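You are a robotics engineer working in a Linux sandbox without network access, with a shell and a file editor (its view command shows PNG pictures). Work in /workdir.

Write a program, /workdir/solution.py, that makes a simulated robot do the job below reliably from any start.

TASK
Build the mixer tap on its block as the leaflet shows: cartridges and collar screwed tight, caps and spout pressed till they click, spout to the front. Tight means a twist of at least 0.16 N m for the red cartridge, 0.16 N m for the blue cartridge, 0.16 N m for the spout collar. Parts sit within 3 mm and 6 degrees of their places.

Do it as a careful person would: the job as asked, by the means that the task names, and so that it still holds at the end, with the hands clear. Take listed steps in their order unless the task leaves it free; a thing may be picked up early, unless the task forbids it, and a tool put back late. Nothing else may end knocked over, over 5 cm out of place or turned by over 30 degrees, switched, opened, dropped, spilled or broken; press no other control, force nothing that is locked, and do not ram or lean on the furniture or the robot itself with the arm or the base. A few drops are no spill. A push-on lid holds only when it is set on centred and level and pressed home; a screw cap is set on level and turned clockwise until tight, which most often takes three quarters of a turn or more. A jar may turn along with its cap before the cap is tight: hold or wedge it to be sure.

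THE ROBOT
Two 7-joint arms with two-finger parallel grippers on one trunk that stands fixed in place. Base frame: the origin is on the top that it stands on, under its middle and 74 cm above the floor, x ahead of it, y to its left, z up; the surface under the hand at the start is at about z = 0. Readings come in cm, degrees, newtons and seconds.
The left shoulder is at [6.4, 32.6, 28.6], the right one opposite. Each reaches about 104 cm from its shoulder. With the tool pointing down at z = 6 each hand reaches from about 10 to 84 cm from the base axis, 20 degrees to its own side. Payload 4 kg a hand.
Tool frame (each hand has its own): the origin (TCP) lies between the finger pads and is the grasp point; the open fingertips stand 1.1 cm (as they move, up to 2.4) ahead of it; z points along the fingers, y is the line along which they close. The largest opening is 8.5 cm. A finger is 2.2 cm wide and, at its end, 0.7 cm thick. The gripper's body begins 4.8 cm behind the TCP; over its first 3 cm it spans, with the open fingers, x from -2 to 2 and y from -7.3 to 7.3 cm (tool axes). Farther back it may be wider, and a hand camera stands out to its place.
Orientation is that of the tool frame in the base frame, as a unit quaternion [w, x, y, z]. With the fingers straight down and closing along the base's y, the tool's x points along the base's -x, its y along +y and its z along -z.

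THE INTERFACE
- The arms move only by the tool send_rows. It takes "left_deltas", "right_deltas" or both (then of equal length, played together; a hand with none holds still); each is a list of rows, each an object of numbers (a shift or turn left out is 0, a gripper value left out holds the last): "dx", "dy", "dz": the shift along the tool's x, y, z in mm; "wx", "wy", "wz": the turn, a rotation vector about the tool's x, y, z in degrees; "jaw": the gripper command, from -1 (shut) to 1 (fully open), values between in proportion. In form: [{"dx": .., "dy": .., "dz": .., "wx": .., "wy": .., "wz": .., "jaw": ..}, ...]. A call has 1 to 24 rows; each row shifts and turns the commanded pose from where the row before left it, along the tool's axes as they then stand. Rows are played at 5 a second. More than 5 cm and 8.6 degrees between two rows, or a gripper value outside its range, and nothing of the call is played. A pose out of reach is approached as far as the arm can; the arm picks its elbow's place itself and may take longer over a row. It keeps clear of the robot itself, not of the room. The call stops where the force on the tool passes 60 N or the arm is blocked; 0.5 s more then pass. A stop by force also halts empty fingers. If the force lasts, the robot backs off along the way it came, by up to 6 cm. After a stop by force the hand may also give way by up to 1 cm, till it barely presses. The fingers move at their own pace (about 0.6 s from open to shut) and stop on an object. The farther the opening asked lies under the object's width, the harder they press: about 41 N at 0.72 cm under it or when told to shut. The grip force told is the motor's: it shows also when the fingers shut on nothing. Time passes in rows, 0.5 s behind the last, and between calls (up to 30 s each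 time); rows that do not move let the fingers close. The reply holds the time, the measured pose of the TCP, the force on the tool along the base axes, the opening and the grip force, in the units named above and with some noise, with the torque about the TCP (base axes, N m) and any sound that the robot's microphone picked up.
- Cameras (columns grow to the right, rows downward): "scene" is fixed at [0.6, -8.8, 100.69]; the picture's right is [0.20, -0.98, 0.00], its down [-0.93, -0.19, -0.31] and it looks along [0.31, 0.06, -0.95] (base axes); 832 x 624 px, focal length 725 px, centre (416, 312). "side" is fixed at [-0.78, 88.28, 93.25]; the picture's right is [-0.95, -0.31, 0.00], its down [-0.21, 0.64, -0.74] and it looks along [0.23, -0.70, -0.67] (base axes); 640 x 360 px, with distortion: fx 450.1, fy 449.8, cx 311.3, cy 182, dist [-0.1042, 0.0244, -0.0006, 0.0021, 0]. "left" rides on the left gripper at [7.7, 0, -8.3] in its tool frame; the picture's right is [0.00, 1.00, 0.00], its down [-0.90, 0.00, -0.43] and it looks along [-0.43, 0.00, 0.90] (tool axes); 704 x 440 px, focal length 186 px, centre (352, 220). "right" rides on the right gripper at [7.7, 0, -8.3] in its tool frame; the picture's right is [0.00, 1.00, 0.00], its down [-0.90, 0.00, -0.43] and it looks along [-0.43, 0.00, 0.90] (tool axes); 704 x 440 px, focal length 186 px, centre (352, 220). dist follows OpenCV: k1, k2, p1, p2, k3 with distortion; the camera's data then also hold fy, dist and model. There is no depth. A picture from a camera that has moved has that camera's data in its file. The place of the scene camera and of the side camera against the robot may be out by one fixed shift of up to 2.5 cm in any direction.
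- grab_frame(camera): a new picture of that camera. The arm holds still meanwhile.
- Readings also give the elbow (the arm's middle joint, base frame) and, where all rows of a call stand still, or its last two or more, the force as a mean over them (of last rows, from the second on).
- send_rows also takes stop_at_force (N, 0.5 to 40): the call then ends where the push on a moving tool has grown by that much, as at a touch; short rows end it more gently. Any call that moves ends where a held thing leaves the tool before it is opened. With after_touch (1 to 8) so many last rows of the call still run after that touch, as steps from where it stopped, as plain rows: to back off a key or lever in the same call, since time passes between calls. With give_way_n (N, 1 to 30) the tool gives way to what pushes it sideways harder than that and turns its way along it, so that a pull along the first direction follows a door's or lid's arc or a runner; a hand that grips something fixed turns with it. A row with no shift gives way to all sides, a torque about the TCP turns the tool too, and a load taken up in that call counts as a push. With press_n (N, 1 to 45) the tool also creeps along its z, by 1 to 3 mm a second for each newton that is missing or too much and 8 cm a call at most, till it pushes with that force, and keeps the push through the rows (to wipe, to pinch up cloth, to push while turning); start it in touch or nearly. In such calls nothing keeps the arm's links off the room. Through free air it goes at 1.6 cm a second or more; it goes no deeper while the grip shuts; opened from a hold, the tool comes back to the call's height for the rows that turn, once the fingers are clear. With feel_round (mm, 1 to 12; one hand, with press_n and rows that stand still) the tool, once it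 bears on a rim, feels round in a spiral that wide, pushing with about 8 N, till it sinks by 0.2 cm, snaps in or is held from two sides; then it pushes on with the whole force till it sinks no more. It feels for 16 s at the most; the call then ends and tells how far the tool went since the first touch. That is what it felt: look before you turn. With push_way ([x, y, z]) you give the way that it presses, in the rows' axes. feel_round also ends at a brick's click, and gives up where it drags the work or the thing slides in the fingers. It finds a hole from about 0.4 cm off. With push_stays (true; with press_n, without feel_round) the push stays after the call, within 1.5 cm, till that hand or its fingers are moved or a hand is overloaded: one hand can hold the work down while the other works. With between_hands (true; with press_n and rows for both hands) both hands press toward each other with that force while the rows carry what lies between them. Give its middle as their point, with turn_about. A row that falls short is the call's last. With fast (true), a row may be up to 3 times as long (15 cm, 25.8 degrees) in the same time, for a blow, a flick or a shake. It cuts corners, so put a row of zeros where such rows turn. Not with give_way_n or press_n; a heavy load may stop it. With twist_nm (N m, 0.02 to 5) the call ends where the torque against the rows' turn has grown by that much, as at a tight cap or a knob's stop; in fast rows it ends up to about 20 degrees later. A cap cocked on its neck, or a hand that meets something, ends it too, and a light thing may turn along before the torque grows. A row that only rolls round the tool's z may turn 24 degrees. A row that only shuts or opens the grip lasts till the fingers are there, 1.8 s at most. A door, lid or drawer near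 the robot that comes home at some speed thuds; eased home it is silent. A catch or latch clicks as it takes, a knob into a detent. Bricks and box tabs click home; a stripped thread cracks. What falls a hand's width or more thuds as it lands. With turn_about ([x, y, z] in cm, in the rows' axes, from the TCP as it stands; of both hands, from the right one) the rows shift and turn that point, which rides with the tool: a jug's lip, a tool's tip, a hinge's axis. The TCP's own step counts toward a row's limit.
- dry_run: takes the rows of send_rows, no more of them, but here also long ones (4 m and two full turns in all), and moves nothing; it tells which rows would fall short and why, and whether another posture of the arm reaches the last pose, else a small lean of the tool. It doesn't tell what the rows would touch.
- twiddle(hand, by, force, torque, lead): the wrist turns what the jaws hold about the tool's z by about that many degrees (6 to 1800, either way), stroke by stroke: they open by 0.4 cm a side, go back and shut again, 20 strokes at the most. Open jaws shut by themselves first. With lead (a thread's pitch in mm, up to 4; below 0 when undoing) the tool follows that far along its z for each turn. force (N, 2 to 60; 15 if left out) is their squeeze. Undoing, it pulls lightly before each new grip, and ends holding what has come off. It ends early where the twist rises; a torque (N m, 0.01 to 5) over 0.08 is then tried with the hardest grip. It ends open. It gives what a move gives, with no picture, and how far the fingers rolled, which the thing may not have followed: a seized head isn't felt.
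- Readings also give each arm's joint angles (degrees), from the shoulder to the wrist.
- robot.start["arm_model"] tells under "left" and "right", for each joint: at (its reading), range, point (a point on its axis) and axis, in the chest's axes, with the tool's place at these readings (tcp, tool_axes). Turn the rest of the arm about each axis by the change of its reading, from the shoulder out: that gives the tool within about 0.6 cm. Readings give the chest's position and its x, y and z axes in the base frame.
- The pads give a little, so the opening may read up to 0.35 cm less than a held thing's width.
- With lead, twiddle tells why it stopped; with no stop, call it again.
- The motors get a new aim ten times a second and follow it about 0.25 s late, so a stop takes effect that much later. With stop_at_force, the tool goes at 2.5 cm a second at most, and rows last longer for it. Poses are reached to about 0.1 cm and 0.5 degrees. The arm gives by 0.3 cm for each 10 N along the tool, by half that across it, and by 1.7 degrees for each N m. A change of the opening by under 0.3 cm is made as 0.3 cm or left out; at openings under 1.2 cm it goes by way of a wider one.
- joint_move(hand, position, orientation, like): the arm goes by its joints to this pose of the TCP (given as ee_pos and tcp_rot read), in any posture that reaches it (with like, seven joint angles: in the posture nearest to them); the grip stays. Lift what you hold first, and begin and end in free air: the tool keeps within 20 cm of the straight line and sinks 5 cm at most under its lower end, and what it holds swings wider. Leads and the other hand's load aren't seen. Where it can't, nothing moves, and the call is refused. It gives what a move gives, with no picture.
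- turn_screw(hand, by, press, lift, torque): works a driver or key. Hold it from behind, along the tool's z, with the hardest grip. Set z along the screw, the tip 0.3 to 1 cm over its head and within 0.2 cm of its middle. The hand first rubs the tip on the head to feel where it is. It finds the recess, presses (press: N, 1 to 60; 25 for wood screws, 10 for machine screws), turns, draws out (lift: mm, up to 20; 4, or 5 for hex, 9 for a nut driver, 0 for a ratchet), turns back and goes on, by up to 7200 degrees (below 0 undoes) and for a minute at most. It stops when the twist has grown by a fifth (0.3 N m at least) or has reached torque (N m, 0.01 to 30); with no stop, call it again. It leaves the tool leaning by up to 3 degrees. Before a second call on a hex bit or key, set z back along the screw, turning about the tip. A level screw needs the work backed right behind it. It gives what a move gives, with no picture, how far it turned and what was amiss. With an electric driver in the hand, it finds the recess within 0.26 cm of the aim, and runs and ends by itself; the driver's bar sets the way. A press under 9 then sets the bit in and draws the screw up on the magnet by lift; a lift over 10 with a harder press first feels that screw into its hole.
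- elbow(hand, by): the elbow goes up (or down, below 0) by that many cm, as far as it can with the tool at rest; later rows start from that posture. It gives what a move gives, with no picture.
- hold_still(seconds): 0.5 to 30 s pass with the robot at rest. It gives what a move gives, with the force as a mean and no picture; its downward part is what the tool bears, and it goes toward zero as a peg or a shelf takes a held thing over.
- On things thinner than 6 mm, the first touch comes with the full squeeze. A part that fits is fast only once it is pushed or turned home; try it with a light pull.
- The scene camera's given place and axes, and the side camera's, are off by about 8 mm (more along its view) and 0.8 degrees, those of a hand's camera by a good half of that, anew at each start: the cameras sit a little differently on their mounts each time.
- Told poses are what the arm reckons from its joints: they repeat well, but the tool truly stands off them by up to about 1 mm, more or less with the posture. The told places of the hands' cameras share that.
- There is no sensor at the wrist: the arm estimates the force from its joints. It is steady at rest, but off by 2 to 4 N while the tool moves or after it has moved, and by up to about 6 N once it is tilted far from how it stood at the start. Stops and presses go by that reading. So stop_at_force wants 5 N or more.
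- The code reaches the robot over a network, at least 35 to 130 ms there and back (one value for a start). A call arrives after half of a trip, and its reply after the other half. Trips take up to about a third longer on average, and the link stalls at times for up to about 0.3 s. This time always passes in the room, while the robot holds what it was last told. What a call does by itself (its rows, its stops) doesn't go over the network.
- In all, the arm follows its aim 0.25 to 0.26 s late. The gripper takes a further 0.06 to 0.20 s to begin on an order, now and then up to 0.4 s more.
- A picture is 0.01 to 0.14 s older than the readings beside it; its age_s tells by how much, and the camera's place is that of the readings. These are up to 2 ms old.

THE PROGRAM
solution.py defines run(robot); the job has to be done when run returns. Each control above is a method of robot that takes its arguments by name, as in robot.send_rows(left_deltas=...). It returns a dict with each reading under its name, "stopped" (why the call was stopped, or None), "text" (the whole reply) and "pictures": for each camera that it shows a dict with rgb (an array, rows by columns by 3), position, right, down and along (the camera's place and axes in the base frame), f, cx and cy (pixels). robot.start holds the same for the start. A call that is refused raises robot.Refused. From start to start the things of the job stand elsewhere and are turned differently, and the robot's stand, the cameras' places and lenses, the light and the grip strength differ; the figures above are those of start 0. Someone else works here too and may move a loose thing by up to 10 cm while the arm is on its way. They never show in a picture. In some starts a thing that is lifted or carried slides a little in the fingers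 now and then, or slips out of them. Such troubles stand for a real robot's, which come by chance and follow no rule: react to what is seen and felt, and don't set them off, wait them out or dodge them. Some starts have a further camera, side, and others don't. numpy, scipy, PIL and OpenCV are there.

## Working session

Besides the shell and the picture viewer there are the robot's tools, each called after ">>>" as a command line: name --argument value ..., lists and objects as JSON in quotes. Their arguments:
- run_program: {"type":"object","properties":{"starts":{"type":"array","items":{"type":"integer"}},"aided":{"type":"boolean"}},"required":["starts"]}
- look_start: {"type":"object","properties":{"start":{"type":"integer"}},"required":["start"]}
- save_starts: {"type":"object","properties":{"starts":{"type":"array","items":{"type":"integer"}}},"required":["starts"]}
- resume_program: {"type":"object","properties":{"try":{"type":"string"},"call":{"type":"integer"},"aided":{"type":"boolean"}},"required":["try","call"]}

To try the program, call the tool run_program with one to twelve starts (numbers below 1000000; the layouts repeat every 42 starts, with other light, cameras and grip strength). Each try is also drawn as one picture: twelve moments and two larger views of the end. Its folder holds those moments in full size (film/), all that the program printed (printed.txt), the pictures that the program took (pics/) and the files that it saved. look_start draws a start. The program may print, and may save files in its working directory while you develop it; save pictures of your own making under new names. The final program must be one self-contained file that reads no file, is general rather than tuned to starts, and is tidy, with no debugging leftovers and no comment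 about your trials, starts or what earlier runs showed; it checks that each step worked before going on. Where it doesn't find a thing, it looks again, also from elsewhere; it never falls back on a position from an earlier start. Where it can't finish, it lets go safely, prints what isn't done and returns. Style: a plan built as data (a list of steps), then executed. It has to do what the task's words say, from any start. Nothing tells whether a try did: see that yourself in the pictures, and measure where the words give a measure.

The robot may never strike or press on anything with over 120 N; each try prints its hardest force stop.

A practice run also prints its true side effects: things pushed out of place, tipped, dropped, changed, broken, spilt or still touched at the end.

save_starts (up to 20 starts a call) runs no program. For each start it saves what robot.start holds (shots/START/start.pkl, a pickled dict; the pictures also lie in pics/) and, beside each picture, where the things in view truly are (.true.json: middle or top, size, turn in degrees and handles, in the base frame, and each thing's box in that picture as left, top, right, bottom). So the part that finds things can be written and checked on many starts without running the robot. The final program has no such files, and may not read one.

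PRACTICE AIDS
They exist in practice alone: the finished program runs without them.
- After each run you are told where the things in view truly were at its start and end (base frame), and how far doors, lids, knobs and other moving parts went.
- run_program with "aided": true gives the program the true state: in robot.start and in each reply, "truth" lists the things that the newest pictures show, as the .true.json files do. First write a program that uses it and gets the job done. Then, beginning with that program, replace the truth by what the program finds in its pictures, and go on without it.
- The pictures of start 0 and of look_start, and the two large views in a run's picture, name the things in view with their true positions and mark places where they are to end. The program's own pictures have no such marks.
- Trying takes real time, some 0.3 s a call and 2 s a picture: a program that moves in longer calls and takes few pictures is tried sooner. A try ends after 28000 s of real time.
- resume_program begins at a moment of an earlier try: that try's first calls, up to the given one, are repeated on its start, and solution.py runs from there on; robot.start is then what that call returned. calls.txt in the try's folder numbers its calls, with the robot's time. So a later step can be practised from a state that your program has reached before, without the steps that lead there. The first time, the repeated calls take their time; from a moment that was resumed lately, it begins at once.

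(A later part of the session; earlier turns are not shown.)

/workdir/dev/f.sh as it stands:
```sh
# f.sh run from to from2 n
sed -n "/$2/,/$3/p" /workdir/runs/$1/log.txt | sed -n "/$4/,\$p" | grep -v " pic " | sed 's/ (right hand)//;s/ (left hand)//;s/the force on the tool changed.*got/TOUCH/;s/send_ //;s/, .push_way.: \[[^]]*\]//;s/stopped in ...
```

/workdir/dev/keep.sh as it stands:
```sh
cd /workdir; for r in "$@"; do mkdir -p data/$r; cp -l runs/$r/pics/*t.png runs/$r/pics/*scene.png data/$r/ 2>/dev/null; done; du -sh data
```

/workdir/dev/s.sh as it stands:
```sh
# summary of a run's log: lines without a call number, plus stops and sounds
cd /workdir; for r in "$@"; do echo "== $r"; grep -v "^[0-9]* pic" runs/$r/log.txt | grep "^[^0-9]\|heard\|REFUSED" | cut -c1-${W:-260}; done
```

>>> run_program --starts '[45,35,7,1,9,6]' --aided true

```text
start 45: the program ran to its end; ended at 1178 s after 620 calls; force stops 0; side effects: none; picture: runs/025_start45/film.png
truly, at the start (base frame, cm): mixer body middle [33.0, -32.0, 3.6], turned -133.0 degrees; inlet filter middle [16.7, -16.5, 1.6], turned 72.0 degrees; valve seal middle [16.6, 3.2, 0.5], turned -53.0 degrees; chrome shroud middle [19.5, -6.1, 3.8], turned 126.0 degrees; cross handle middle [31.6, -4.8, 1.9], turned -51.0 degrees; inlet filter middle [62.6, -51.1, 1.6], turned 107.0 degrees; valve seal middle [64.6, -47.4, 1.5], turned 142.0 degrees; chrome shroud middle [50.0, -57.3, 3.8], turned 106.0 degrees; cross handle middle [68.9, -40.9, 1.9], turned -127.0 degrees; spout seal middle [25.4, 9.8, 1.0], turned -128.0 degrees; spout bush middle [23.0, 2.3, 1.8], turned 166.0 degrees; red cartridge middle [27.9, -11.1, 2.5], turned 110.0 degrees; red index cap middle [13.1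, -6.6, 1.7], turned 129.0 degrees; blue cartridge middle [54.5, -48.7, 4.0], turned 122.0 degrees; blue index cap middle [53.9, -62.0, 1.7], turned 122.0 degrees; spout collar middle [30.9, 6.4, 2.0], turned 129.0 degrees
truly, at the end (base frame, cm): mixer body middle [33.0, -32.1, 3.6], turned -133.0 degrees; inlet filter middle [27.0, -38.6, 4.6], turned -2.0 degrees; chrome shroud middle [27.0, -38.6, 6.8], turned 45.0 degrees; cross handle middle [39.1, -25.5, 10.5], turned -133.0 degrees; inlet filter middle [39.2, -25.4, 4.6], turned 155.0 degrees; valve seal middle [39.1, -25.4, 5.7], turned 163.0 degrees; chrome shroud middle [39.1, -25.5, 6.8], turned 153.0 degrees; cross handle middle [26.9, -38.7, 10.5], turned -132.0 degrees; spout seal middle [25.4, 9.8, 1.0], turned -128.0 degrees; spout bush middle [23.0, 2.3, 1.8], turned 166.0 degrees; red cartridge middle [39.1, -25.4, 9.3], turned -32.0 degrees; red index cap middle [39.1, -25.4, 12.1], turned 65.0 degrees; blue cartridge middle [26.9, -38.7, 9.3], turned -158.0 degrees; blue index cap middle [26.9, -38.7, 12.1], turned 139.0 degrees; spout collar middle [30.9, 6.4, 2.0], turned 129.0 degrees; swan-neck spout middle [68.7, -53.4, 9.6], turned -58.0 degrees
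spout seal (spout socket): there is no clear way; trying again
spout seal (spout socket): there is no clear way; trying again
spout seal (spout socket): there is no clear way; trying again
spout seal (spout socket): there is no clear way; trying again
spout seal (spout socket): there is no clear way; trying again
Stopped: there is no clear way. Not done: spout seal (spout socket); spout bush (spout socket); spout collar (spout socket); spout (spout socket)

start 35: the program ran to its end; ended at 1983 s after 977 calls; force stops 0; side effects: none; picture: runs/025_start35/film.png
truly, at the start (base frame, cm): mixer body middle [36.2, -33.3, 3.6], turned 76.0 degrees; inlet filter middle [22.2, -14.8, 1.6], turned 90.0 degrees; valve seal middle [18.9, -7.7, 1.5], turned -76.0 degrees; chrome shroud middle [10.5, 6.1, 2.0], turned 51.0 degrees; cross handle middle [32.0, -8.1, 1.2], turned -46.0 degrees; inlet filter middle [57.4, -35.8, 0.6], turned -105.0 degrees; valve seal middle [66.9, -56.8, 0.5], turned 30.0 degrees; chrome shroud middle [61.7, -46.9, 3.8], turned 114.0 degrees; cross handle middle [65.6, -32.2, 1.9], turned -157.0 degrees; spout seal middle [10.3, -12.6, 1.2], turned 134.0 degrees; spout bush middle [40.4, 1.1, 1.2], turned 83.0 degrees; red cartridge middle [23.9, -8.8, 4.0], turned 137.0 degrees; red index cap middle [13.2, -7.2, 1.7], turned 105.0 degrees; blue cartridge middle [58.7, -41.8, 4.0], turned 136.0 degrees; blue index cap middle [63.5, -54.3, 1.7], turned -64.0 degrees; spout collar middle [26.6, 8.6, 2.0], turned 137.0 degrees
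truly, at the end (base frame, cm): mixer body middle [36.2, -33.3, 3.6], turned 76.0 degrees; inlet filter middle [34.0, -42.0, 4.6], turned 19.0 degrees; valve seal middle [34.0, -42.1, 5.7], turned -147.0 degrees; chrome shroud middle [38.4, -24.5, 6.8], turned 76.0 degrees; cross handle middle [38.4, -24.6, 10.5], turned 166.0 degrees; inlet filter middle [38.4, -24.6, 4.6], turned -75.0 degrees; valve seal middle [38.4, -24.6, 5.7], turned 70.0 degrees; chrome shroud middle [34.0, -42.1, 6.8], turned 110.0 degrees; cross handle middle [34.0, -42.0, 10.5], turned 166.0 degrees; spout seal middle [36.2, -33.3, 4.5], turned -16.0 degrees; spout bush middle [36.2, -33.3, 5.8], turned 142.0 degrees; red cartridge middle [34.0, -42.1, 9.3], turned 137.0 degrees; red index cap middle [34.0, -42.1, 12.1], turned 11.0 degrees; blue cartridge middle [38.4, -24.6, 9.3], turned -103.0 degrees; blue index cap middle [38.4, -24.6, 12.1], turned -27.0 degrees; spout collar middle [36.2, -33.3, 6.4], turned -138.0 degrees
chrome shroud (blue socket): the chrome shroud is not where it was seen; trying again
chrome shroud (blue socket): the chrome shroud is not where it was seen; trying again
chrome shroud (blue socket): the fingers did not shut on the chrome shroud; trying again
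chrome shroud (blue socket): the fingers did not shut on the chrome shroud; trying again
chrome shroud (blue socket): the chrome shroud has slipped; trying again
spout seal (spout socket): the fingers did not shut on the spout seal; trying again
spout seal (spout socket): the spout seal has slipped; trying again
The tap is built.

start 7: the program ran to its end; ended at 1557 s after 774 calls; force stops 0; side effects: mixer bush is still touched; picture: runs/025_start7/film.png
truly, at the start (base frame, cm): mixer body middle [24.9, -10.0, 3.6], turned -179.0 degrees; inlet filter middle [39.1, 31.5, 1.6], turned -58.0 degrees; valve seal middle [29.0, 22.2, 1.5], turned -138.0 degrees; chrome shroud middle [20.2, 37.1, 2.0], turned -163.0 degrees; cross handle middle [37.7, 23.3, 1.9], turned -100.0 degrees; inlet filter middle [14.2, -41.3, 0.6], turned 87.0 degrees; valve seal middle [24.6, -42.4, 1.5], turned 156.0 degrees; chrome shroud middle [28.8, -22.3, 2.1], turned -8.0 degrees; cross handle middle [42.8, -36.4, 1.9], turned -99.0 degrees; spout seal middle [48.4, 31.9, 1.0], turned 76.0 degrees; spout bush middle [32.2, 33.7, 1.2], turned -177.0 degrees; red cartridge middle [30.3, 17.2, 4.0], turned 86.0 degrees; red index cap middle [24.3, 25.8, 1.7], turned 137.0 degrees; blue cartridge middle [27.1, -30.7, 4.0], turned 86.0 degrees; blue index cap middle [18.9, -41.2, 1.7], turned 86.0 degrees; spout collar middle [45.5, 26.2, 2.0], turned 86.0 degrees
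truly, at the end (base frame, cm): mixer body middle [24.9, -10.0, 3.6], turned -179.0 degrees; inlet filter middle [16.0, -10.3, 4.6], turned -131.0 degrees; valve seal middle [15.9, -10.2, 5.7], turned -180.0 degrees; chrome shroud middle [34.0, -9.9, 6.8], turned -143.0 degrees; cross handle middle [33.9, -9.8, 10.5], turned -179.0 degrees; inlet filter middle [33.9, -9.7, 4.6], turned 91.0 degrees; valve seal middle [33.9, -9.8, 5.7], turned -92.0 degrees; chrome shroud middle [16.0, -10.2, 6.8], turned 80.0 degrees; cross handle middle [15.9, -10.3, 10.5], turned 1.0 degrees; spout seal middle [24.9, -10.0, 4.5], turned -152.0 degrees; spout bush middle [24.1, 59.0, 21.6], turned 155.0 degrees; red cartridge middle [33.9, -9.8, 9.3], turned 144.0 degrees; red index cap middle [33.9, -9.8, 12.1], turned 109.0 degrees; blue cartridge middle [15.9, -10.2, 9.3], turned 172.0 degrees; blue index cap middle [15.9, -10.2, 12.1], turned 78.0 degrees; spout collar middle [45.5, 26.2, 2.0], turned 86.0 degrees
inlet filter (red socket): the inlet filter is not where it was seen; trying again
spout bush (spout socket): joint_move was refused: it found no way there; nothing moved; trying again
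spout bush (spout socket): joint_move was refused: it found no way there; nothing moved; trying again
spout bush (spout socket): joint_move was refused: it found no way there; nothing moved; trying again
spout bush (spout socket): joint_move was refused: it found no way there; nothing moved; trying again
spout bush (spout socket): joint_move was refused: it found no way there; nothing moved; trying again
Stopped: joint_move was refused: it found no way there; nothing moved. Not done: spout bush (spout socket); spout collar (spout socket); spout (spout socket)

start 1: the program ran to its end; ended at 1366 s after 755 calls; force stops 0; side effects: mixer bush is still touched; picture: runs/025_start1/film.png
truly, at the start (base frame, cm): mixer body middle [28.3, -9.8, 3.6], turned -179.0 degrees; inlet filter middle [18.7, 8.7, 0.6], turned -77.0 degrees; valve seal middle [18.4, 20.5, 1.5], turned -127.0 degrees; chrome shroud middle [30.4, 20.7, 3.8], turned 24.0 degrees; cross handle middle [37.4, 16.0, 1.9], turned -87.0 degrees; inlet filter middle [22.8, -29.6, 0.6], turned 61.0 degrees; valve seal middle [52.8, -35.0, 0.5], turned -143.0 degrees; chrome shroud middle [31.7, -41.5, 3.8], turned -145.0 degrees; cross handle middle [48.1, -28.3, 1.2], turned 106.0 degrees; spout seal middle [29.7, 10.1, 1.1], turned 114.0 degrees; spout bush middle [40.1, 32.5, 1.2], turned -175.0 degrees; red cartridge middle [29.5, 14.7, 4.0], turned 93.0 degrees; red index cap middle [21.4, 25.3, 1.7], turned 93.0 degrees; blue cartridge middle [32.7, -34.3, 4.0], turned 92.0 degrees; blue index cap middle [25.7, -45.6, 1.7], turned 92.0 degrees; spout collar middle [43.4, 25.5, 2.0], turned 93.0 degrees
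truly, at the end (base frame, cm): mixer body middle [28.3, -9.8, 3.6], turned -179.0 degrees; inlet filter middle [37.3, -9.6, 4.6], turned -66.0 degrees; valve seal middle [19.3, -9.9, 5.7], turned -144.0 degrees; chrome shroud middle [37.3, -9.6, 6.8], turned -5.0 degrees; cross handle middle [37.3, -9.7, 10.5], turned -89.0 degrees; inlet filter middle [19.3, -9.9, 4.6], turned 65.0 degrees; valve seal middle [37.3, -9.6, 5.7], turned -100.0 degrees; chrome shroud middle [19.3, -9.8, 6.8], turned -74.0 degrees; cross handle middle [19.3, -10.0, 10.5], turned -179.0 degrees; spout seal middle [28.2, -9.8, 4.5], turned -122.0 degrees; spout bush middle [24.1, 59.0, 21.6], turned 136.0 degrees; red cartridge middle [37.3, -9.6, 9.3], turned -175.0 degrees; red index cap middle [37.3, -9.6, 12.1], turned 86.0 degrees; blue cartridge middle [19.3, -9.9, 9.3], turned -96.0 degrees; blue index cap middle [19.3, -9.9, 12.1], turned -177.0 degrees; spout collar middle [43.4, 25.5, 2.0], turned 93.0 degrees
blue cartridge (blue socket): the blue cartridge has slipped; trying again
red index cap (red socket): the red index cap is not where it was seen; trying again
red index cap (red socket): the red index cap has slipped; trying again
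spout seal (spout socket): the spout seal has slipped; trying again
spout bush (spout socket): joint_move was refused: it found no way there; nothing moved; trying again
spout bush (spout socket): joint_move was refused: it found no way there; nothing moved; trying again
spout bush (spout socket): joint_move was refused: it found no way there; nothing moved; trying again
spout bush (spout socket): joint_move was refused: it found no way there; nothing moved; trying again
spout bush (spout socket): joint_move was refused: it found no way there; nothing moved; trying again
Stopped: joint_move was refused: it found no way there; nothing moved. Not done: spout bush (spout socket); spout collar (spout socket); spout (spout socket)

start 9: the program ran to its end; ended at 792 s after 410 calls; force stops 0; side effects: none; picture: runs/025_start9/film.png
truly, at the start (base frame, cm): mixer body middle [27.3, 4.3, 3.6], turned 154.0 degrees; inlet filter middle [31.8, 37.9, 1.6], turned 174.0 degrees; valve seal middle [47.6, 21.7, 1.5], turned -165.0 degrees; chrome shroud middle [17.7, 36.4, 2.0], turned -86.0 degrees; cross handle middle [41.1, 25.7, 1.9], turned -91.0 degrees; inlet filter middle [51.1, -31.5, 0.6], turned 93.0 degrees; valve seal middle [42.1, -27.8, 1.5], turned 123.0 degrees; chrome shroud middle [20.7, -39.3, 2.1], turned -1.0 degrees; cross handle middle [23.4, -17.4, 1.9], turned -165.0 degrees; spout seal middle [34.2, 19.7, 0.5], turned -170.0 degrees; spout bush middle [43.1, 35.9, 1.8], turned -6.0 degrees; red cartridge middle [33.1, 25.0, 4.0], turned 89.0 degrees; red index cap middle [27.7, 33.8, 1.7], turned -106.0 degrees; blue cartridge middle [30.9, -20.3, 4.0], turned 86.0 degrees; blue index cap middle [22.7, -30.8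, 1.7], turned 86.0 degrees; spout collar middle [47.8, 34.7, 2.0], turned 89.0 degrees
truly, at the end (base frame, cm): mixer body middle [27.3, 4.3, 3.6], turned 154.0 degrees; inlet filter middle [19.2, 8.1, 4.6], turned 86.0 degrees; valve seal middle [19.2, 8.1, 6.9], turned 153.0 degrees; chrome shroud middle [17.7, 36.4, 2.0], turned -86.0 degrees; cross handle middle [41.1, 25.7, 1.9], turned -91.0 degrees; inlet filter middle [35.5, 0.4, 4.6], turned 135.0 degrees; valve seal middle [35.4, 0.4, 5.7], turned 155.0 degrees; chrome shroud middle [20.7, -39.3, 2.1], turned -1.0 degrees; cross handle middle [23.4, -17.4, 1.9], turned -165.0 degrees; spout seal middle [34.2, 19.7, 0.5], turned -170.0 degrees; spout bush middle [43.1, 35.9, 1.8], turned -6.0 degrees; red cartridge middle [33.1, 25.0, 4.0], turned 89.0 degrees; red index cap middle [27.7, 33.8, 1.7], turned -106.0 degrees; blue cartridge middle [30.9, -20.3, 4.0], turned 86.0 degrees; blue index cap middle [22.7, -30.8, 1.7], turned 86.0 degrees; spout collar middle [47.8, 34.7, 2.0], turned 89.0 degrees
valve seal (blue socket): the valve seal has slipped; trying again
Stopped: no valve seal is to be seen. Not done: valve seal (blue socket); red cartridge (red socket); blue cartridge (blue socket); chrome shroud (red socket); chrome shroud (blue socket); cross handle (red socket); cross handle (blue socket); red index cap (red socket); blue index cap (blue socket); spout seal (spout socket); spout bush (spout socket); spout collar (spout socket); spout (spout socket)

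start 6: the program ran to its end; ended at 1234 s after 572 calls; force stops 0; side effects: mixer valve1 is still touched; picture: runs/025_start6/film.png
truly, at the start (base frame, cm): mixer body middle [27.5, -5.3, 3.6], turned 172.0 degrees; inlet filter middle [43.7, 40.8, 0.9], turned 173.0 degrees; valve seal middle [26.0, 40.7, 1.5], turned -97.0 degrees; chrome shroud middle [32.4, 32.2, 3.8], turned 137.0 degrees; cross handle middle [39.0, 25.5, 1.9], turned -179.0 degrees; inlet filter middle [42.7, -24.6, 1.6], turned 25.0 degrees; valve seal middle [16.1, -17.1, 0.9], turned 4.0 degrees; chrome shroud middle [33.1, -29.5, 3.8], turned -180.0 degrees; cross handle middle [15.0, -26.0, 1.9], turned 75.0 degrees; spout seal middle [40.1, 19.0, 0.5], turned 146.0 degrees; spout bush middle [45.3, 22.0, 1.8], turned 114.0 degrees; red cartridge middle [32.7, 25.3, 4.0], turned 83.0 degrees; red index cap middle [26.5, 37.1, 1.7], turned 83.0 degrees; blue cartridge middle [23.7, -23.9, 2.5], turned -39.0 degrees; blue index cap middle [15.9, -35.0, 1.7], turned -58.0 degrees; spout collar middle [48.3, 33.6, 2.0], turned 83.0 degrees
truly, at the end (base frame, cm): mixer body middle [27.5, -5.3, 3.6], turned 172.0 degrees; inlet filter middle [18.6, -4.1, 4.6], turned -48.0 degrees; valve seal middle [18.6, -4.1, 5.7], turned -172.0 degrees; chrome shroud middle [32.4, 32.2, 3.8], turned 137.0 degrees; cross handle middle [39.0, 25.5, 1.9], turned -179.0 degrees; inlet filter middle [36.4, -6.6, 4.6], turned 50.0 degrees; valve seal middle [36.4, -6.6, 5.7], turned 177.0 degrees; chrome shroud middle [33.1, -29.5, 3.8], turned -180.0 degrees; cross handle middle [15.0, -26.0, 1.9], turned 75.0 degrees; spout seal middle [40.1, 19.0, 0.5], turned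 146.0 degrees; spout bush middle [45.3, 22.0, 1.8], turned 114.0 degrees; red cartridge middle [36.4, -6.6, 9.3], turned 146.0 degrees; red index cap middle [26.5, 37.1, 1.7], turned 83.0 degrees; blue cartridge middle [24.9, -60.0, 22.9], turned 108.0 degrees; blue index cap middle [15.9, -35.0, 1.7], turned -58.0 degrees; spout collar middle [48.3, 33.6, 2.0], turned 83.0 degrees
blue cartridge (blue socket): joint_move was refused: it found no way there; nothing moved; trying again
blue cartridge (blue socket): joint_move was refused: it found no way there; nothing moved; trying again
blue cartridge (blue socket): joint_move was refused: it found no way there; nothing moved; trying again
blue cartridge (blue socket): joint_move was refused: it found no way there; nothing moved; trying again
blue cartridge (blue socket): joint_move was refused: it found no way there; nothing moved; trying again
Stopped: joint_move was refused: it found no way there; nothing moved. Not done: blue cartridge (blue socket); chrome shroud (red socket); chrome shroud (blue socket); cross handle (red socket); cross handle (blue socket); red index cap (red socket); blue index cap (blue socket); spout seal (spout socket); spout bush (spout socket); spout collar (spout socket); spout (spout socket)
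```

```bash
cd /workdir; sh dev/keep.sh 025_start45 025_start35 025_start7 025_start1 025_start9 025_start6; for r in 7 1 6; do echo "== $r"; grep -v " pic " runs/025_start$r/log.txt | grep -m1 -B12 -A8 REFUSED | grep "^take\|REFUSED\|joint\|SET\|send" | cut -c1-200 | tail -12; done
```

```text
1.4G	data
== 7
757 l send_ {'stop_at_force': 7} t 1542.5 [32.13, 35.49, 2.77] F [-2.8, 3.4, 0.3] Tz 0.31 o 3.66 0 
758 l send_  t 1544.2 [32.13, 35.49, 2.77] F [-2.6, 3.4, 0.4] Tz 0.29 o 2.33 20 
759 l send_  t 1545.9 [32.04, 35.46, 7.35] F [-2.0, 2.9, -0.4] Tz 0.05 o 2.33 20 
SET DOWN spout bush
760 l send_  t 1547.0 [32.05, 35.44, 12.59] F [-2.0, 2.9, 1.4] Tz -0.07 o 2.33 21 
761 REFUSED joint_move was refused: it found no way there; nothing moved
TROUBLE in set_down : joint_move was refused: it found no way there; nothing moved
762 l send_  t 1548.2 [32.02, 35.49, 15.1] F [-1.8, 2.3, 0.5] Tz -0.01 o 2.33 20 
SET DOWN spout bush
763 REFUSED joint_move was refused: it found no way there; nothing moved
TROUBLE in set_down : joint_move was refused: it found no way there; nothing moved
764 l send_  t 1549.3 [32.0, 35.48, 16.13] F [-1.9, 2.0, 0.8] Tz -0.03 o 2.33 21 
== 1
738 l send_ {'stop_at_force': 7} t 1351.7 [39.94, 34.23, 2.8] F [-1.5, 4.0, 2.6] Tz 0.09 o 3.69 0 
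739 l send_  t 1353.4 [39.94, 34.23, 2.8] F [-1.4, 4.0, 2.8] Tz 0.08 o 2.32 30 
740 l send_  t 1355.0 [39.9, 34.22, 7.3] F [-0.7, 1.6, 0.4] Tz 0.03 o 2.32 30 
SET DOWN spout bush
741 l send_  t 1356.0 [39.92, 34.27, 12.57] F [0.2, 3.0, 1.0] Tz -0.12 o 2.32 30 
742 REFUSED joint_move was refused: it found no way there; nothing moved
TROUBLE in set_down : joint_move was refused: it found no way there; nothing moved
743 l send_  t 1357.1 [39.91, 34.25, 15.13] F [1.7, 1.8, 0.4] Tz -0.14 o 2.32 31 
SET DOWN spout bush
744 REFUSED joint_move was refused: it found no way there; nothing moved
TROUBLE in set_down : joint_move was refused: it found no way there; nothing moved
745 l send_  t 1358.0 [39.89, 34.23, 16.11] F [0.5, 2.7, -0.6] Tz -0.05 o 2.32 30 
== 6
552 r send_ {'stop_at_force': 7} t 1213.3 [25.62, 10.13, 2.97] F [-1.9, 2.3, -1.9] Tz 0.11 o 4.37 0 
553 r send_  t 1214.9 [25.61, 10.12, 2.97] F [-1.9, 2.2, -1.9] Tz 0.11 o 3.0 39 
554 r send_  t 1216.9 [25.68, 10.05, 9.62] F [-0.4, 0.7, -5.5] Tz -0.11 o 3.0 39 
SET DOWN blue cartridge
555 r send_  t 1217.8 [25.63, 10.07, 13.08] F [-0.6, 2.1, -3.9] Tz -0.17 o 3.0 39 
556 REFUSED joint_move was refused: it found no way there; nothing moved
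TROUBLE in set_down : joint_move was refused: it found no way there; nothing moved
557 r send_  t 1218.9 [25.65, 10.1, 14.89] F [-1.8, 2.0, -4.6] Tz -0.27 o 3.0 39 
SET DOWN blue cartridge
558 REFUSED joint_move was refused: it found no way there; nothing moved
TROUBLE in set_down : joint_move was refused: it found no way there; nothing moved
559 r send_  t 1219.9 [25.69, 10.07, 15.87] F [-1.7, 0.5, -2.7] Tz -0.2 o 3.0 39 
```

```bash
cd /workdir && W=200 sh dev/s.sh 025_start45 | sed -n '/STEP spout seal/,$p' | head -14;  W=200 sh dev/s.sh 025_start9 | sed -n '/STEP valve seal blue/,$p' | head -24; sh dev/f.sh 025_start9 "STEP valve seal blue" "LOOK AR" "sighted" 30
```

```text
STEP spout seal spout t 1065.5 cpu 113
stock 552 0s sea*1.2 OFF(e0.50 tilt 0/29) bus1.9 col1.4 blots 3
REARRANGE spout seal
take spout seal right [25.39  9.75  0.96] tilt 30 tool 30 hold [0.   0.   2.77] cost 0.3 | true [25.4, 9.8, 1.0] tilt 29 yaw -128.0 z [-0.1, 2.1]
TROUBLE in take : there is no clear way
STEP spout seal spout t 1082.7 cpu 116
stock 564 0s sea*1.4 OFF(e0.50 tilt 0/29) bus1.9 col1.6 blots 3
REARRANGE spout seal
take spout seal right [25.4   9.75  0.95] tilt 30 tool 30 hold [0.   0.   2.77] cost 0.6 | true [25.4, 9.8, 1.0] tilt 29 yaw -128.0 z [-0.1, 2.1]
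TROUBLE in take : there is no clear way
STEP spout seal spout t 1101.1 cpu 119
stock 576 0s sea*1.4 OFF(e0.33 tilt 12/29) bus1.9 col1.6 blots 3
REARRANGE spout seal
take spout seal right [25.42  9.76  0.97] tilt 30 tool 30 hold [0.   0.   2.77] cost 0.9 | true [25.4, 9.8, 1.0] tilt 29 yaw -128.0 z [-0.1, 2.1]
STEP valve seal blue t 329.6 cpu 40
stock 191 5s sea1.1 han1.2 blots 0
take valve seal left [47.5 21.7  1.5] tilt 0 tool 0 hold [0.   0.   2.79] cost 0.0 | true [47.6, 21.7, 1.5] tilt 0 yaw -165.0 z [1.0, 2.0]
  sighted [0.01 0.03] 0.66
  true in hand (array([ 0.13,  0.03, -0.06]), 1)
  in hand [-0.03  0.    0.  ] agree 0.44
  lined up; spins 36
TROUBLE in drop_in : the valve seal has slipped
STEP valve seal blue t 379.4 cpu 48
LOOK AROUND [19.24  8.2   9.64]
stock 220 1s MISS(valve seal t17) blots 0
  in bore False 0.19
stock 233 1s han1.3 car2.1 blots 0
stock 242 3s han1.1 car2.3 blots 0
RESURVEY 1
stock 269 12s MISS(valve seal t17) shr*1.4 han1.4 shr*1.3 han0.8 sea2.1 bus1.8 car1.6 cap2.0 car2.1 cap1.4 col1.3 blots 7
stock 277 2s blots 7
stock 283 2s blots 7
stock 294 1s blots 5
stock 300 2s han1.0 car2.1 blots 3
stock 308 5s shr*1.1 OFF(e0.46 tilt 89/90) cap1.7 blots 2
stock 315 5s blots 3
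stock 321 4s blots 4
stock 327 5s blots 5
  sighted [0.01 0.03] 0.66
196 l {'saf': 7} [47.52, 21.64, 3.78] F [-0.3, -1.8, 1.3] o 3.16 0 
197 l  [47.52, 21.65, 3.81] F [0.0, -1.7, 1.9] o 1.8 10 
198 l  [47.51, 21.69, 8.3] F [-0.6, -1.8, 1.6] o 1.8 10 
199 l  [47.53, 21.7, 12.85] F [0.1, -0.9, 0.4] o 1.8 10 
200 l joint  [19.16, 8.1, 13.05] F [0.1, -1.1, 1.1] o 1.8 10 
  true in hand (array([ 0.13,  0.03, -0.06]), 1)
  in hand [-0.03  0.    0.  ] agree 0.44
202 l {'saf': 14} [19.2, 8.12, 10.46] F [0.1, -1.0, 1.1] o 1.8 10 
  lined up; spins 36
203 l {'saf': 7} [19.2, 8.11, 9.83] F [-0.9, 0.1, 4.7] o 1.8 10 
204 l {'saf': 14} [19.2, 8.12, 9.82] F [-0.5, -0.9, 1.8] o 1.8 10 
205 l  [19.2, 8.12, 9.82] F [-0.5, -1.0, 1.6] o 2.72 0 
206 l  [19.2, 8.12, 9.81] F [-0.3, -1.6, 1.1] o 1.77 9 
207 l {'press_n': 8, 'feel_round': 2} [19.24, 8.2, 9.64] F [2.0, 1.5, 2.0] o 1.53 2  2: the held thing left the tool the left tool went since the first touch: [0.01, 0.08
TROUBLE in drop_in : the valve seal has slipped
STEP valve seal blue cpu 48
208 l  [19.18, 8.07, 9.64] F [0.8, -0.2, 1.2] o 2.72 0 
209 l  [19.18, 8.11, 18.7] F [0.0, 0.7, 0.1] o 2.72 0 
210 l  [19.19, 8.11, 18.68] F [0.0, 0.6, 0.2] o 1.53 0 
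LOOK AROUND [19.24  8.2   9.64]
```

```bash
cd /workdir && wc -l src/*.py && ls dev && ls | head -50
```

```text
   107 src/a_geom.py
   338 src/b_vision.py
   159 src/c_station.py
   100 src/d_parts.py
   161 src/d_search.py
   184 src/e_arm.py
   115 src/f_room.py
   190 src/g_bench.py
   200 src/g_stock.py
    97 src/h_grip.py
   167 src/i_handle.py
   207 src/j_fit.py
    87 src/k_plan.py
  2112 total
aid.py
arm0.py
base.py
c.py
e1.py
e10.py
e11.py
e12.py
e13.py
e14.py
e2.py
e3.py
e4.py
e5.py
e6.py
e7.py
e8.py
e9.py
ev.py
exp.py
f.sh
f1.py
fake.py
g1.py
g2.py
g3.py
geo.py
k0.py
k1.py
keep.sh
lf.py
lg.sh
lib0.py
lm.sh
logger.py
mats.pkl
mk.sh
mounts.pkl
mounts2.pkl
off.sh
offline.py
oracle.py
ortho.py
out
p1.py
par.sh
s.sh
s1.py
sheet.py
spy.py
st.py
state.py
sub.py
t1.py
t2.py
t3.py
t4.py
t5.py
t6.py
t7.py
t8.py
t8.sh
t9.py
truths.py
v.py
w.py
wall0.py
walls.pkl
x.py
data
dev
pics
runs
shots
solution.py
src
start0
```

```bash
cd /workdir && cat src/a_geom.py src/e_arm.py
```

```text
"""Builds the mixer tap on its block, step by step as the leaflet shows.

Lengths are in cm and angles in degrees, in the robot's base frame unless a name says otherwise.
"""
import itertools
from contextlib import suppress
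from dataclasses import dataclass, field, replace

import cv2
import numpy as np
from scipy import ndimage
from scipy.optimize import least_squares
from scipy.spatial.transform import Rotation

cv2.setNumThreads(1)

# ----------------------------------------------------------------------------------------------
# Geometry
# ----------------------------------------------------------------------------------------------

X, Y, UP = np.eye(3)
DOWN = np.diag([-1.0, 1.0, -1.0])


def unit(v):
    v = np.asarray(v, float)
    return v / np.maximum(np.linalg.norm(v, axis=-1, keepdims=True), 1e-9)


def norm(v):
    return np.linalg.norm(v, axis=-1)


def wrap(angle, period=360.0):
    return (angle + period / 2) % period - period / 2


def turn(axis, angle):
    return cv2.Rodrigues(unit(axis) * np.radians(angle))[0]


def heading(angle):
    return np.array([np.cos(np.radians(angle)), np.sin(np.radians(angle)), 0.0])


def bearing(v):
    return np.degrees(np.arctan2(v[1], v[0]))


def angle_between(a, b):
    return np.degrees(np.arccos(np.clip(unit(a) @ unit(b), -1, 1)))


def swing(a, b):
    """The shortest rotation that takes direction a to direction b."""
    axis = np.cross(unit(a), unit(b))
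    if norm(axis) < 1e-9:
        return np.eye(3) if np.dot(a, b) > 0 else turn(np.cross(a, [0.6, 0.48, 0.64]), 180)
    return turn(axis, angle_between(a, b))


def ball_joint(R):
    """The turns about z, y and z that make up a rotation."""
    return bearing(R[:, 2]), np.degrees(np.arccos(min(max(R[2, 2], -1), 1))), bearing([-R[2, 0], R[2, 1]])


def tool_axes(yaw, pitch=0.0):
    """A tool that points down with level jaws; a positive pitch raises the side with the camera."""
    return turn(UP, yaw) @ DOWN @ turn(Y, pitch)


def at_height(p, z):
    return np.array([p[0], p[1], z], float)


@dataclass
class Pose:
    p: np.ndarray
    R: np.ndarray

    def __call__(self, points):
        return np.asarray(points, float) @ self.R.T + self.p

    def __matmul__(self, other):
        return Pose(self(other.p), self.R @ other.R)

    def inverse(self):
        return Pose(-self.R.T @ self.p, self.R.T)

    def shifted(self, by):
        return Pose(self.p + by, self.R)

    @property
    def axis(self):
        return self.R[:, 2]


class Trouble(Exception):
    """A move or a step did not go as it should."""


class Lost(Trouble):
    """Trying again would not help."""


class NoWay(Trouble):
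    """A move was not begun, as it would not have been safe."""


# ----------------------------------------------------------------------------------------------
# The arms
# ----------------------------------------------------------------------------------------------

WIDEST, NARROW = 8.5, 1.5
GIVE = 0.045                # cm by which the arm gives for each newton


def unhindered(reply):
    if reply["stopped"]:
        raise Trouble(f"a move was stopped: {reply['stopped']}")


class Link:
    """The robot, with its newest readings and the number of clicks that it has heard."""

    def __init__(self, robot):
        self.robot, self.readings, self.clicks = robot, robot.start, 0

    def call(self, control, **arguments):
        try:
            reply = getattr(self.robot, control)(**arguments)
        except self.robot.Refused as refusal:
            raise Trouble(f"{control} was refused: {refusal}")
        if "left_ee_pos" in reply:
            self.readings = reply
        self.clicks += any(sound in reply["text"].partition("heard")[2] for sound in ("snap", "click"))
        return reply


class Arm:
    UPPER, FORE, HAND = 42.07, 31.44, 30.95
    LIMITS = np.array([170, 120, 170, 144.2, 170, 113, 168])

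    def __init__(self, link, side):
        self.link, self.side = link, side
        model = link.readings["arm_model"][side]
        self.shoulder = at_height(model["point"][0], 0) + link.readings["chest position"]
        sign = np.sign(model["axis"][0][2])
        self.signs = np.array([sign, 1, -sign, 1, -sign, 1, -sign])
        self.aim = self.pose
        self.mount = self.block = self.load = self.hold = None

    def read(self, name):
        return np.array(self.link.readings[f"{self.side}_{name}"], float)

    @property
    def pose(self):
        return Pose(self.read("ee_pos"), Rotation.from_quat(np.roll(self.read("tcp_rot"), -1)).as_matrix())

    @property
    def opening(self):
        return float(self.read("opening"))

    @property
    def gripping(self):
        return self.read("grasp_force") > 4

    @property
    def angles(self):
        return self.read("joint angles") * self.signs

    def posture(self, pose):
        """The joint angles that reach a pose with the elbow on top, or a little aside where the hand can't roll
        far enough; None if it is out of reach."""
        wrist = pose.p - self.HAND * pose.axis - self.shoulder
        bend = (wrist @ wrist - self.UPPER ** 2 - self.FORE ** 2) / (2 * self.UPPER * self.FORE)
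        if abs(bend) > 0.93 or norm(wrist[:2]) < 9:
            return None
        elbow = np.degrees(np.arccos(bend))
        lean = angle_between(wrist, UP) - bearing(self.UPPER * X + self.FORE * heading(elbow))
        for swivel in (0, 18, -18):
            upper = turn(wrist, swivel) @ turn(UP, bearing(wrist)) @ turn(Y, lean)
            angles = np.array([*(ball_joint(upper) if swivel else (bearing(wrist), lean, 0)), elbow,
                               *ball_joint((upper @ turn(Y, elbow)).T @ pose.R @ turn(UP, 180))])
            within = np.abs(angles) < self.LIMITS
            if not within[:6].all() or angles[5] < 8:
                break
            if within[6]:
                return angles
        return None

    def skeleton(self, angles):
        """The elbow, the wrist and the tool's pose for these joint angles."""
        frames = list(itertools.accumulate((turn((UP, Y)[k % 2], a) for k, a in enumerate(angles)), np.matmul))
        elbow = self.shoulder + self.UPPER * frames[1][:, 2]
        wrist = elbow + self.FORE * frames[3][:, 2]
        return elbow, wrist, Pose(wrist + self.HAND * frames[6][:, 2], frames[6] @ turn(UP, 180))

    def finish(self, reply, goal=None):
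        self.aim = self.pose if reply["stopped"] or goal is None or norm(goal.p - self.pose.p) > 0.4 else goal
        if self.load and "left the tool" in (reply["stopped"] or ""):
            raise Trouble(f"the {self.load.kind.name} has slipped")
        return reply

    def swing_to(self, goal, angles=None):
        """Goes by the joints, to end near these angles or else with the elbow on top. A wide swing is made in parts,
        as the robot would cut it short."""
        angles = self.posture(goal) if angles is None else angles
        midway = (self.angles + angles) / 2
        between = self.skeleton(midway)[2]
        if norm(between.p - (self.pose.p + goal.p) / 2) > 11:
            unhindered(self.swing_to(between, midway))
            return self.swing_to(goal, angles)
        reply = self.link.call("joint_move", hand=self.side, position=goal.p.tolist(),
                               orientation=np.roll(Rotation.from_matrix(goal.R).as_quat(), 1).tolist(),
                               like=(angles * self.signs).tolist())
        return self.finish(reply, goal)

    def rows(self, poses):
        rows = []
        for a, b in zip([self.aim, *poses], poses):
            step = a.inverse() @ b
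            values = (*(10 * step.p), *np.degrees(cv2.Rodrigues(step.R)[0].ravel()))
            rows.append(dict(zip(("dx", "dy", "dz", "wx", "wy", "wz"), map(float, values))))
        return rows

    def line(self, goal, step=4.5):
        spin = cv2.Rodrigues(goal.R @ self.aim.R.T)[0]
        count = int(max(1, np.ceil(norm(goal.p - self.aim.p) / step), np.ceil(np.degrees(norm(spin.ravel())) / 8.2)))
        return [Pose(self.aim.p + (goal.p - self.aim.p) * t, cv2.Rodrigues(spin * t)[0] @ self.aim.R)
                for t in np.arange(1, count + 1) / count]

    def send(self, rows, goal, **options):
        for k in range(0, len(rows), 24):
            reply = self.link.call("send_rows", **{f"{self.side}_deltas": rows[k:k + 24]}, **options)
            if reply["stopped"]:
                break
        return self.finish(reply, goal)

    def glide(self, goal, step=4.5, **options):
        """Goes in a straight line."""
        return self.send(self.rows(self.line(goal, step)), goal, **options)

    def home_in(self, goal, within=0.04):
        """Goes in a straight line, and then makes up for what the readings say is still missing sideways."""
        reply = self.glide(goal, 0.5, stop_at_force=14)
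        for _ in range(4):
            miss = at_height(goal.p - self.pose.p, 0)
            if reply["stopped"] or norm(miss) < within:
                break
            reply = self.nudge(0.55 * miss)
        return reply

    def nudge(self, by, step=4.5, **options):
        return self.glide(self.aim.shifted(by), step, **options)

    def roll(self, by):
        count = 1 + int(abs(by) / 13)
        return self.send([{"wz": by / count}] * count, self.aim @ level((0, 0), by))

    def rise(self, by):
        """Goes straight up. Fingers that come off a thing they have pressed on may stop the first move."""
        goal = Pose(at_height(self.aim.p, self.pose.p[2] + by), self.aim.R)
        if self.glide(goal, 1.5)["stopped"]:
            unhindered(self.glide(goal, 1.5))

    def feel(self, goal, step=0.2):
        """Goes gently in a straight line, and tells whether it met something. A touch counts once it repeats."""
        touched = np.full(3, np.inf)
        while self.glide(goal, step, stop_at_force=7)["stopped"]:
            if norm(self.pose.p - goal.p) > norm(touched - goal.p) - 0.12:
                return True
            touched, step = self.pose.p, min(step, 0.2)
        return False

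    def feel_down(self, by, step=0.2):
        return self.feel(Pose(at_height(self.aim.p, self.pose.p[2] - by), self.aim.R), step)

    def press(self, force, rows=6, **options):
        reply = self.send([{}] * rows, None, press_n=min(force, 45), push_way=(-UP @ self.aim.R).tolist(), **options)
        if not reply["stopped"] and force > 45:
            reply = self.send(self.rows([self.aim.shifted(GIVE * (45 - force) * UP)]) + [{}] * rows, None)
        if not reply["stopped"]:
            self.aim = self.aim.shifted(-GIVE * max(self.read("contact_force")[2], 0) * UP)

    def jaws(self, opening):
        self.link.call("send_rows", **{f"{self.side}_deltas": [{"jaw": float(np.clip(2 * opening / WIDEST - 1, -1, 1))}]})

    def look(self):
        picture = self.link.call("grab_frame", camera=self.side)["pictures"][self.side]
        return View(picture, self.pose, self.opening, self.mount)
```

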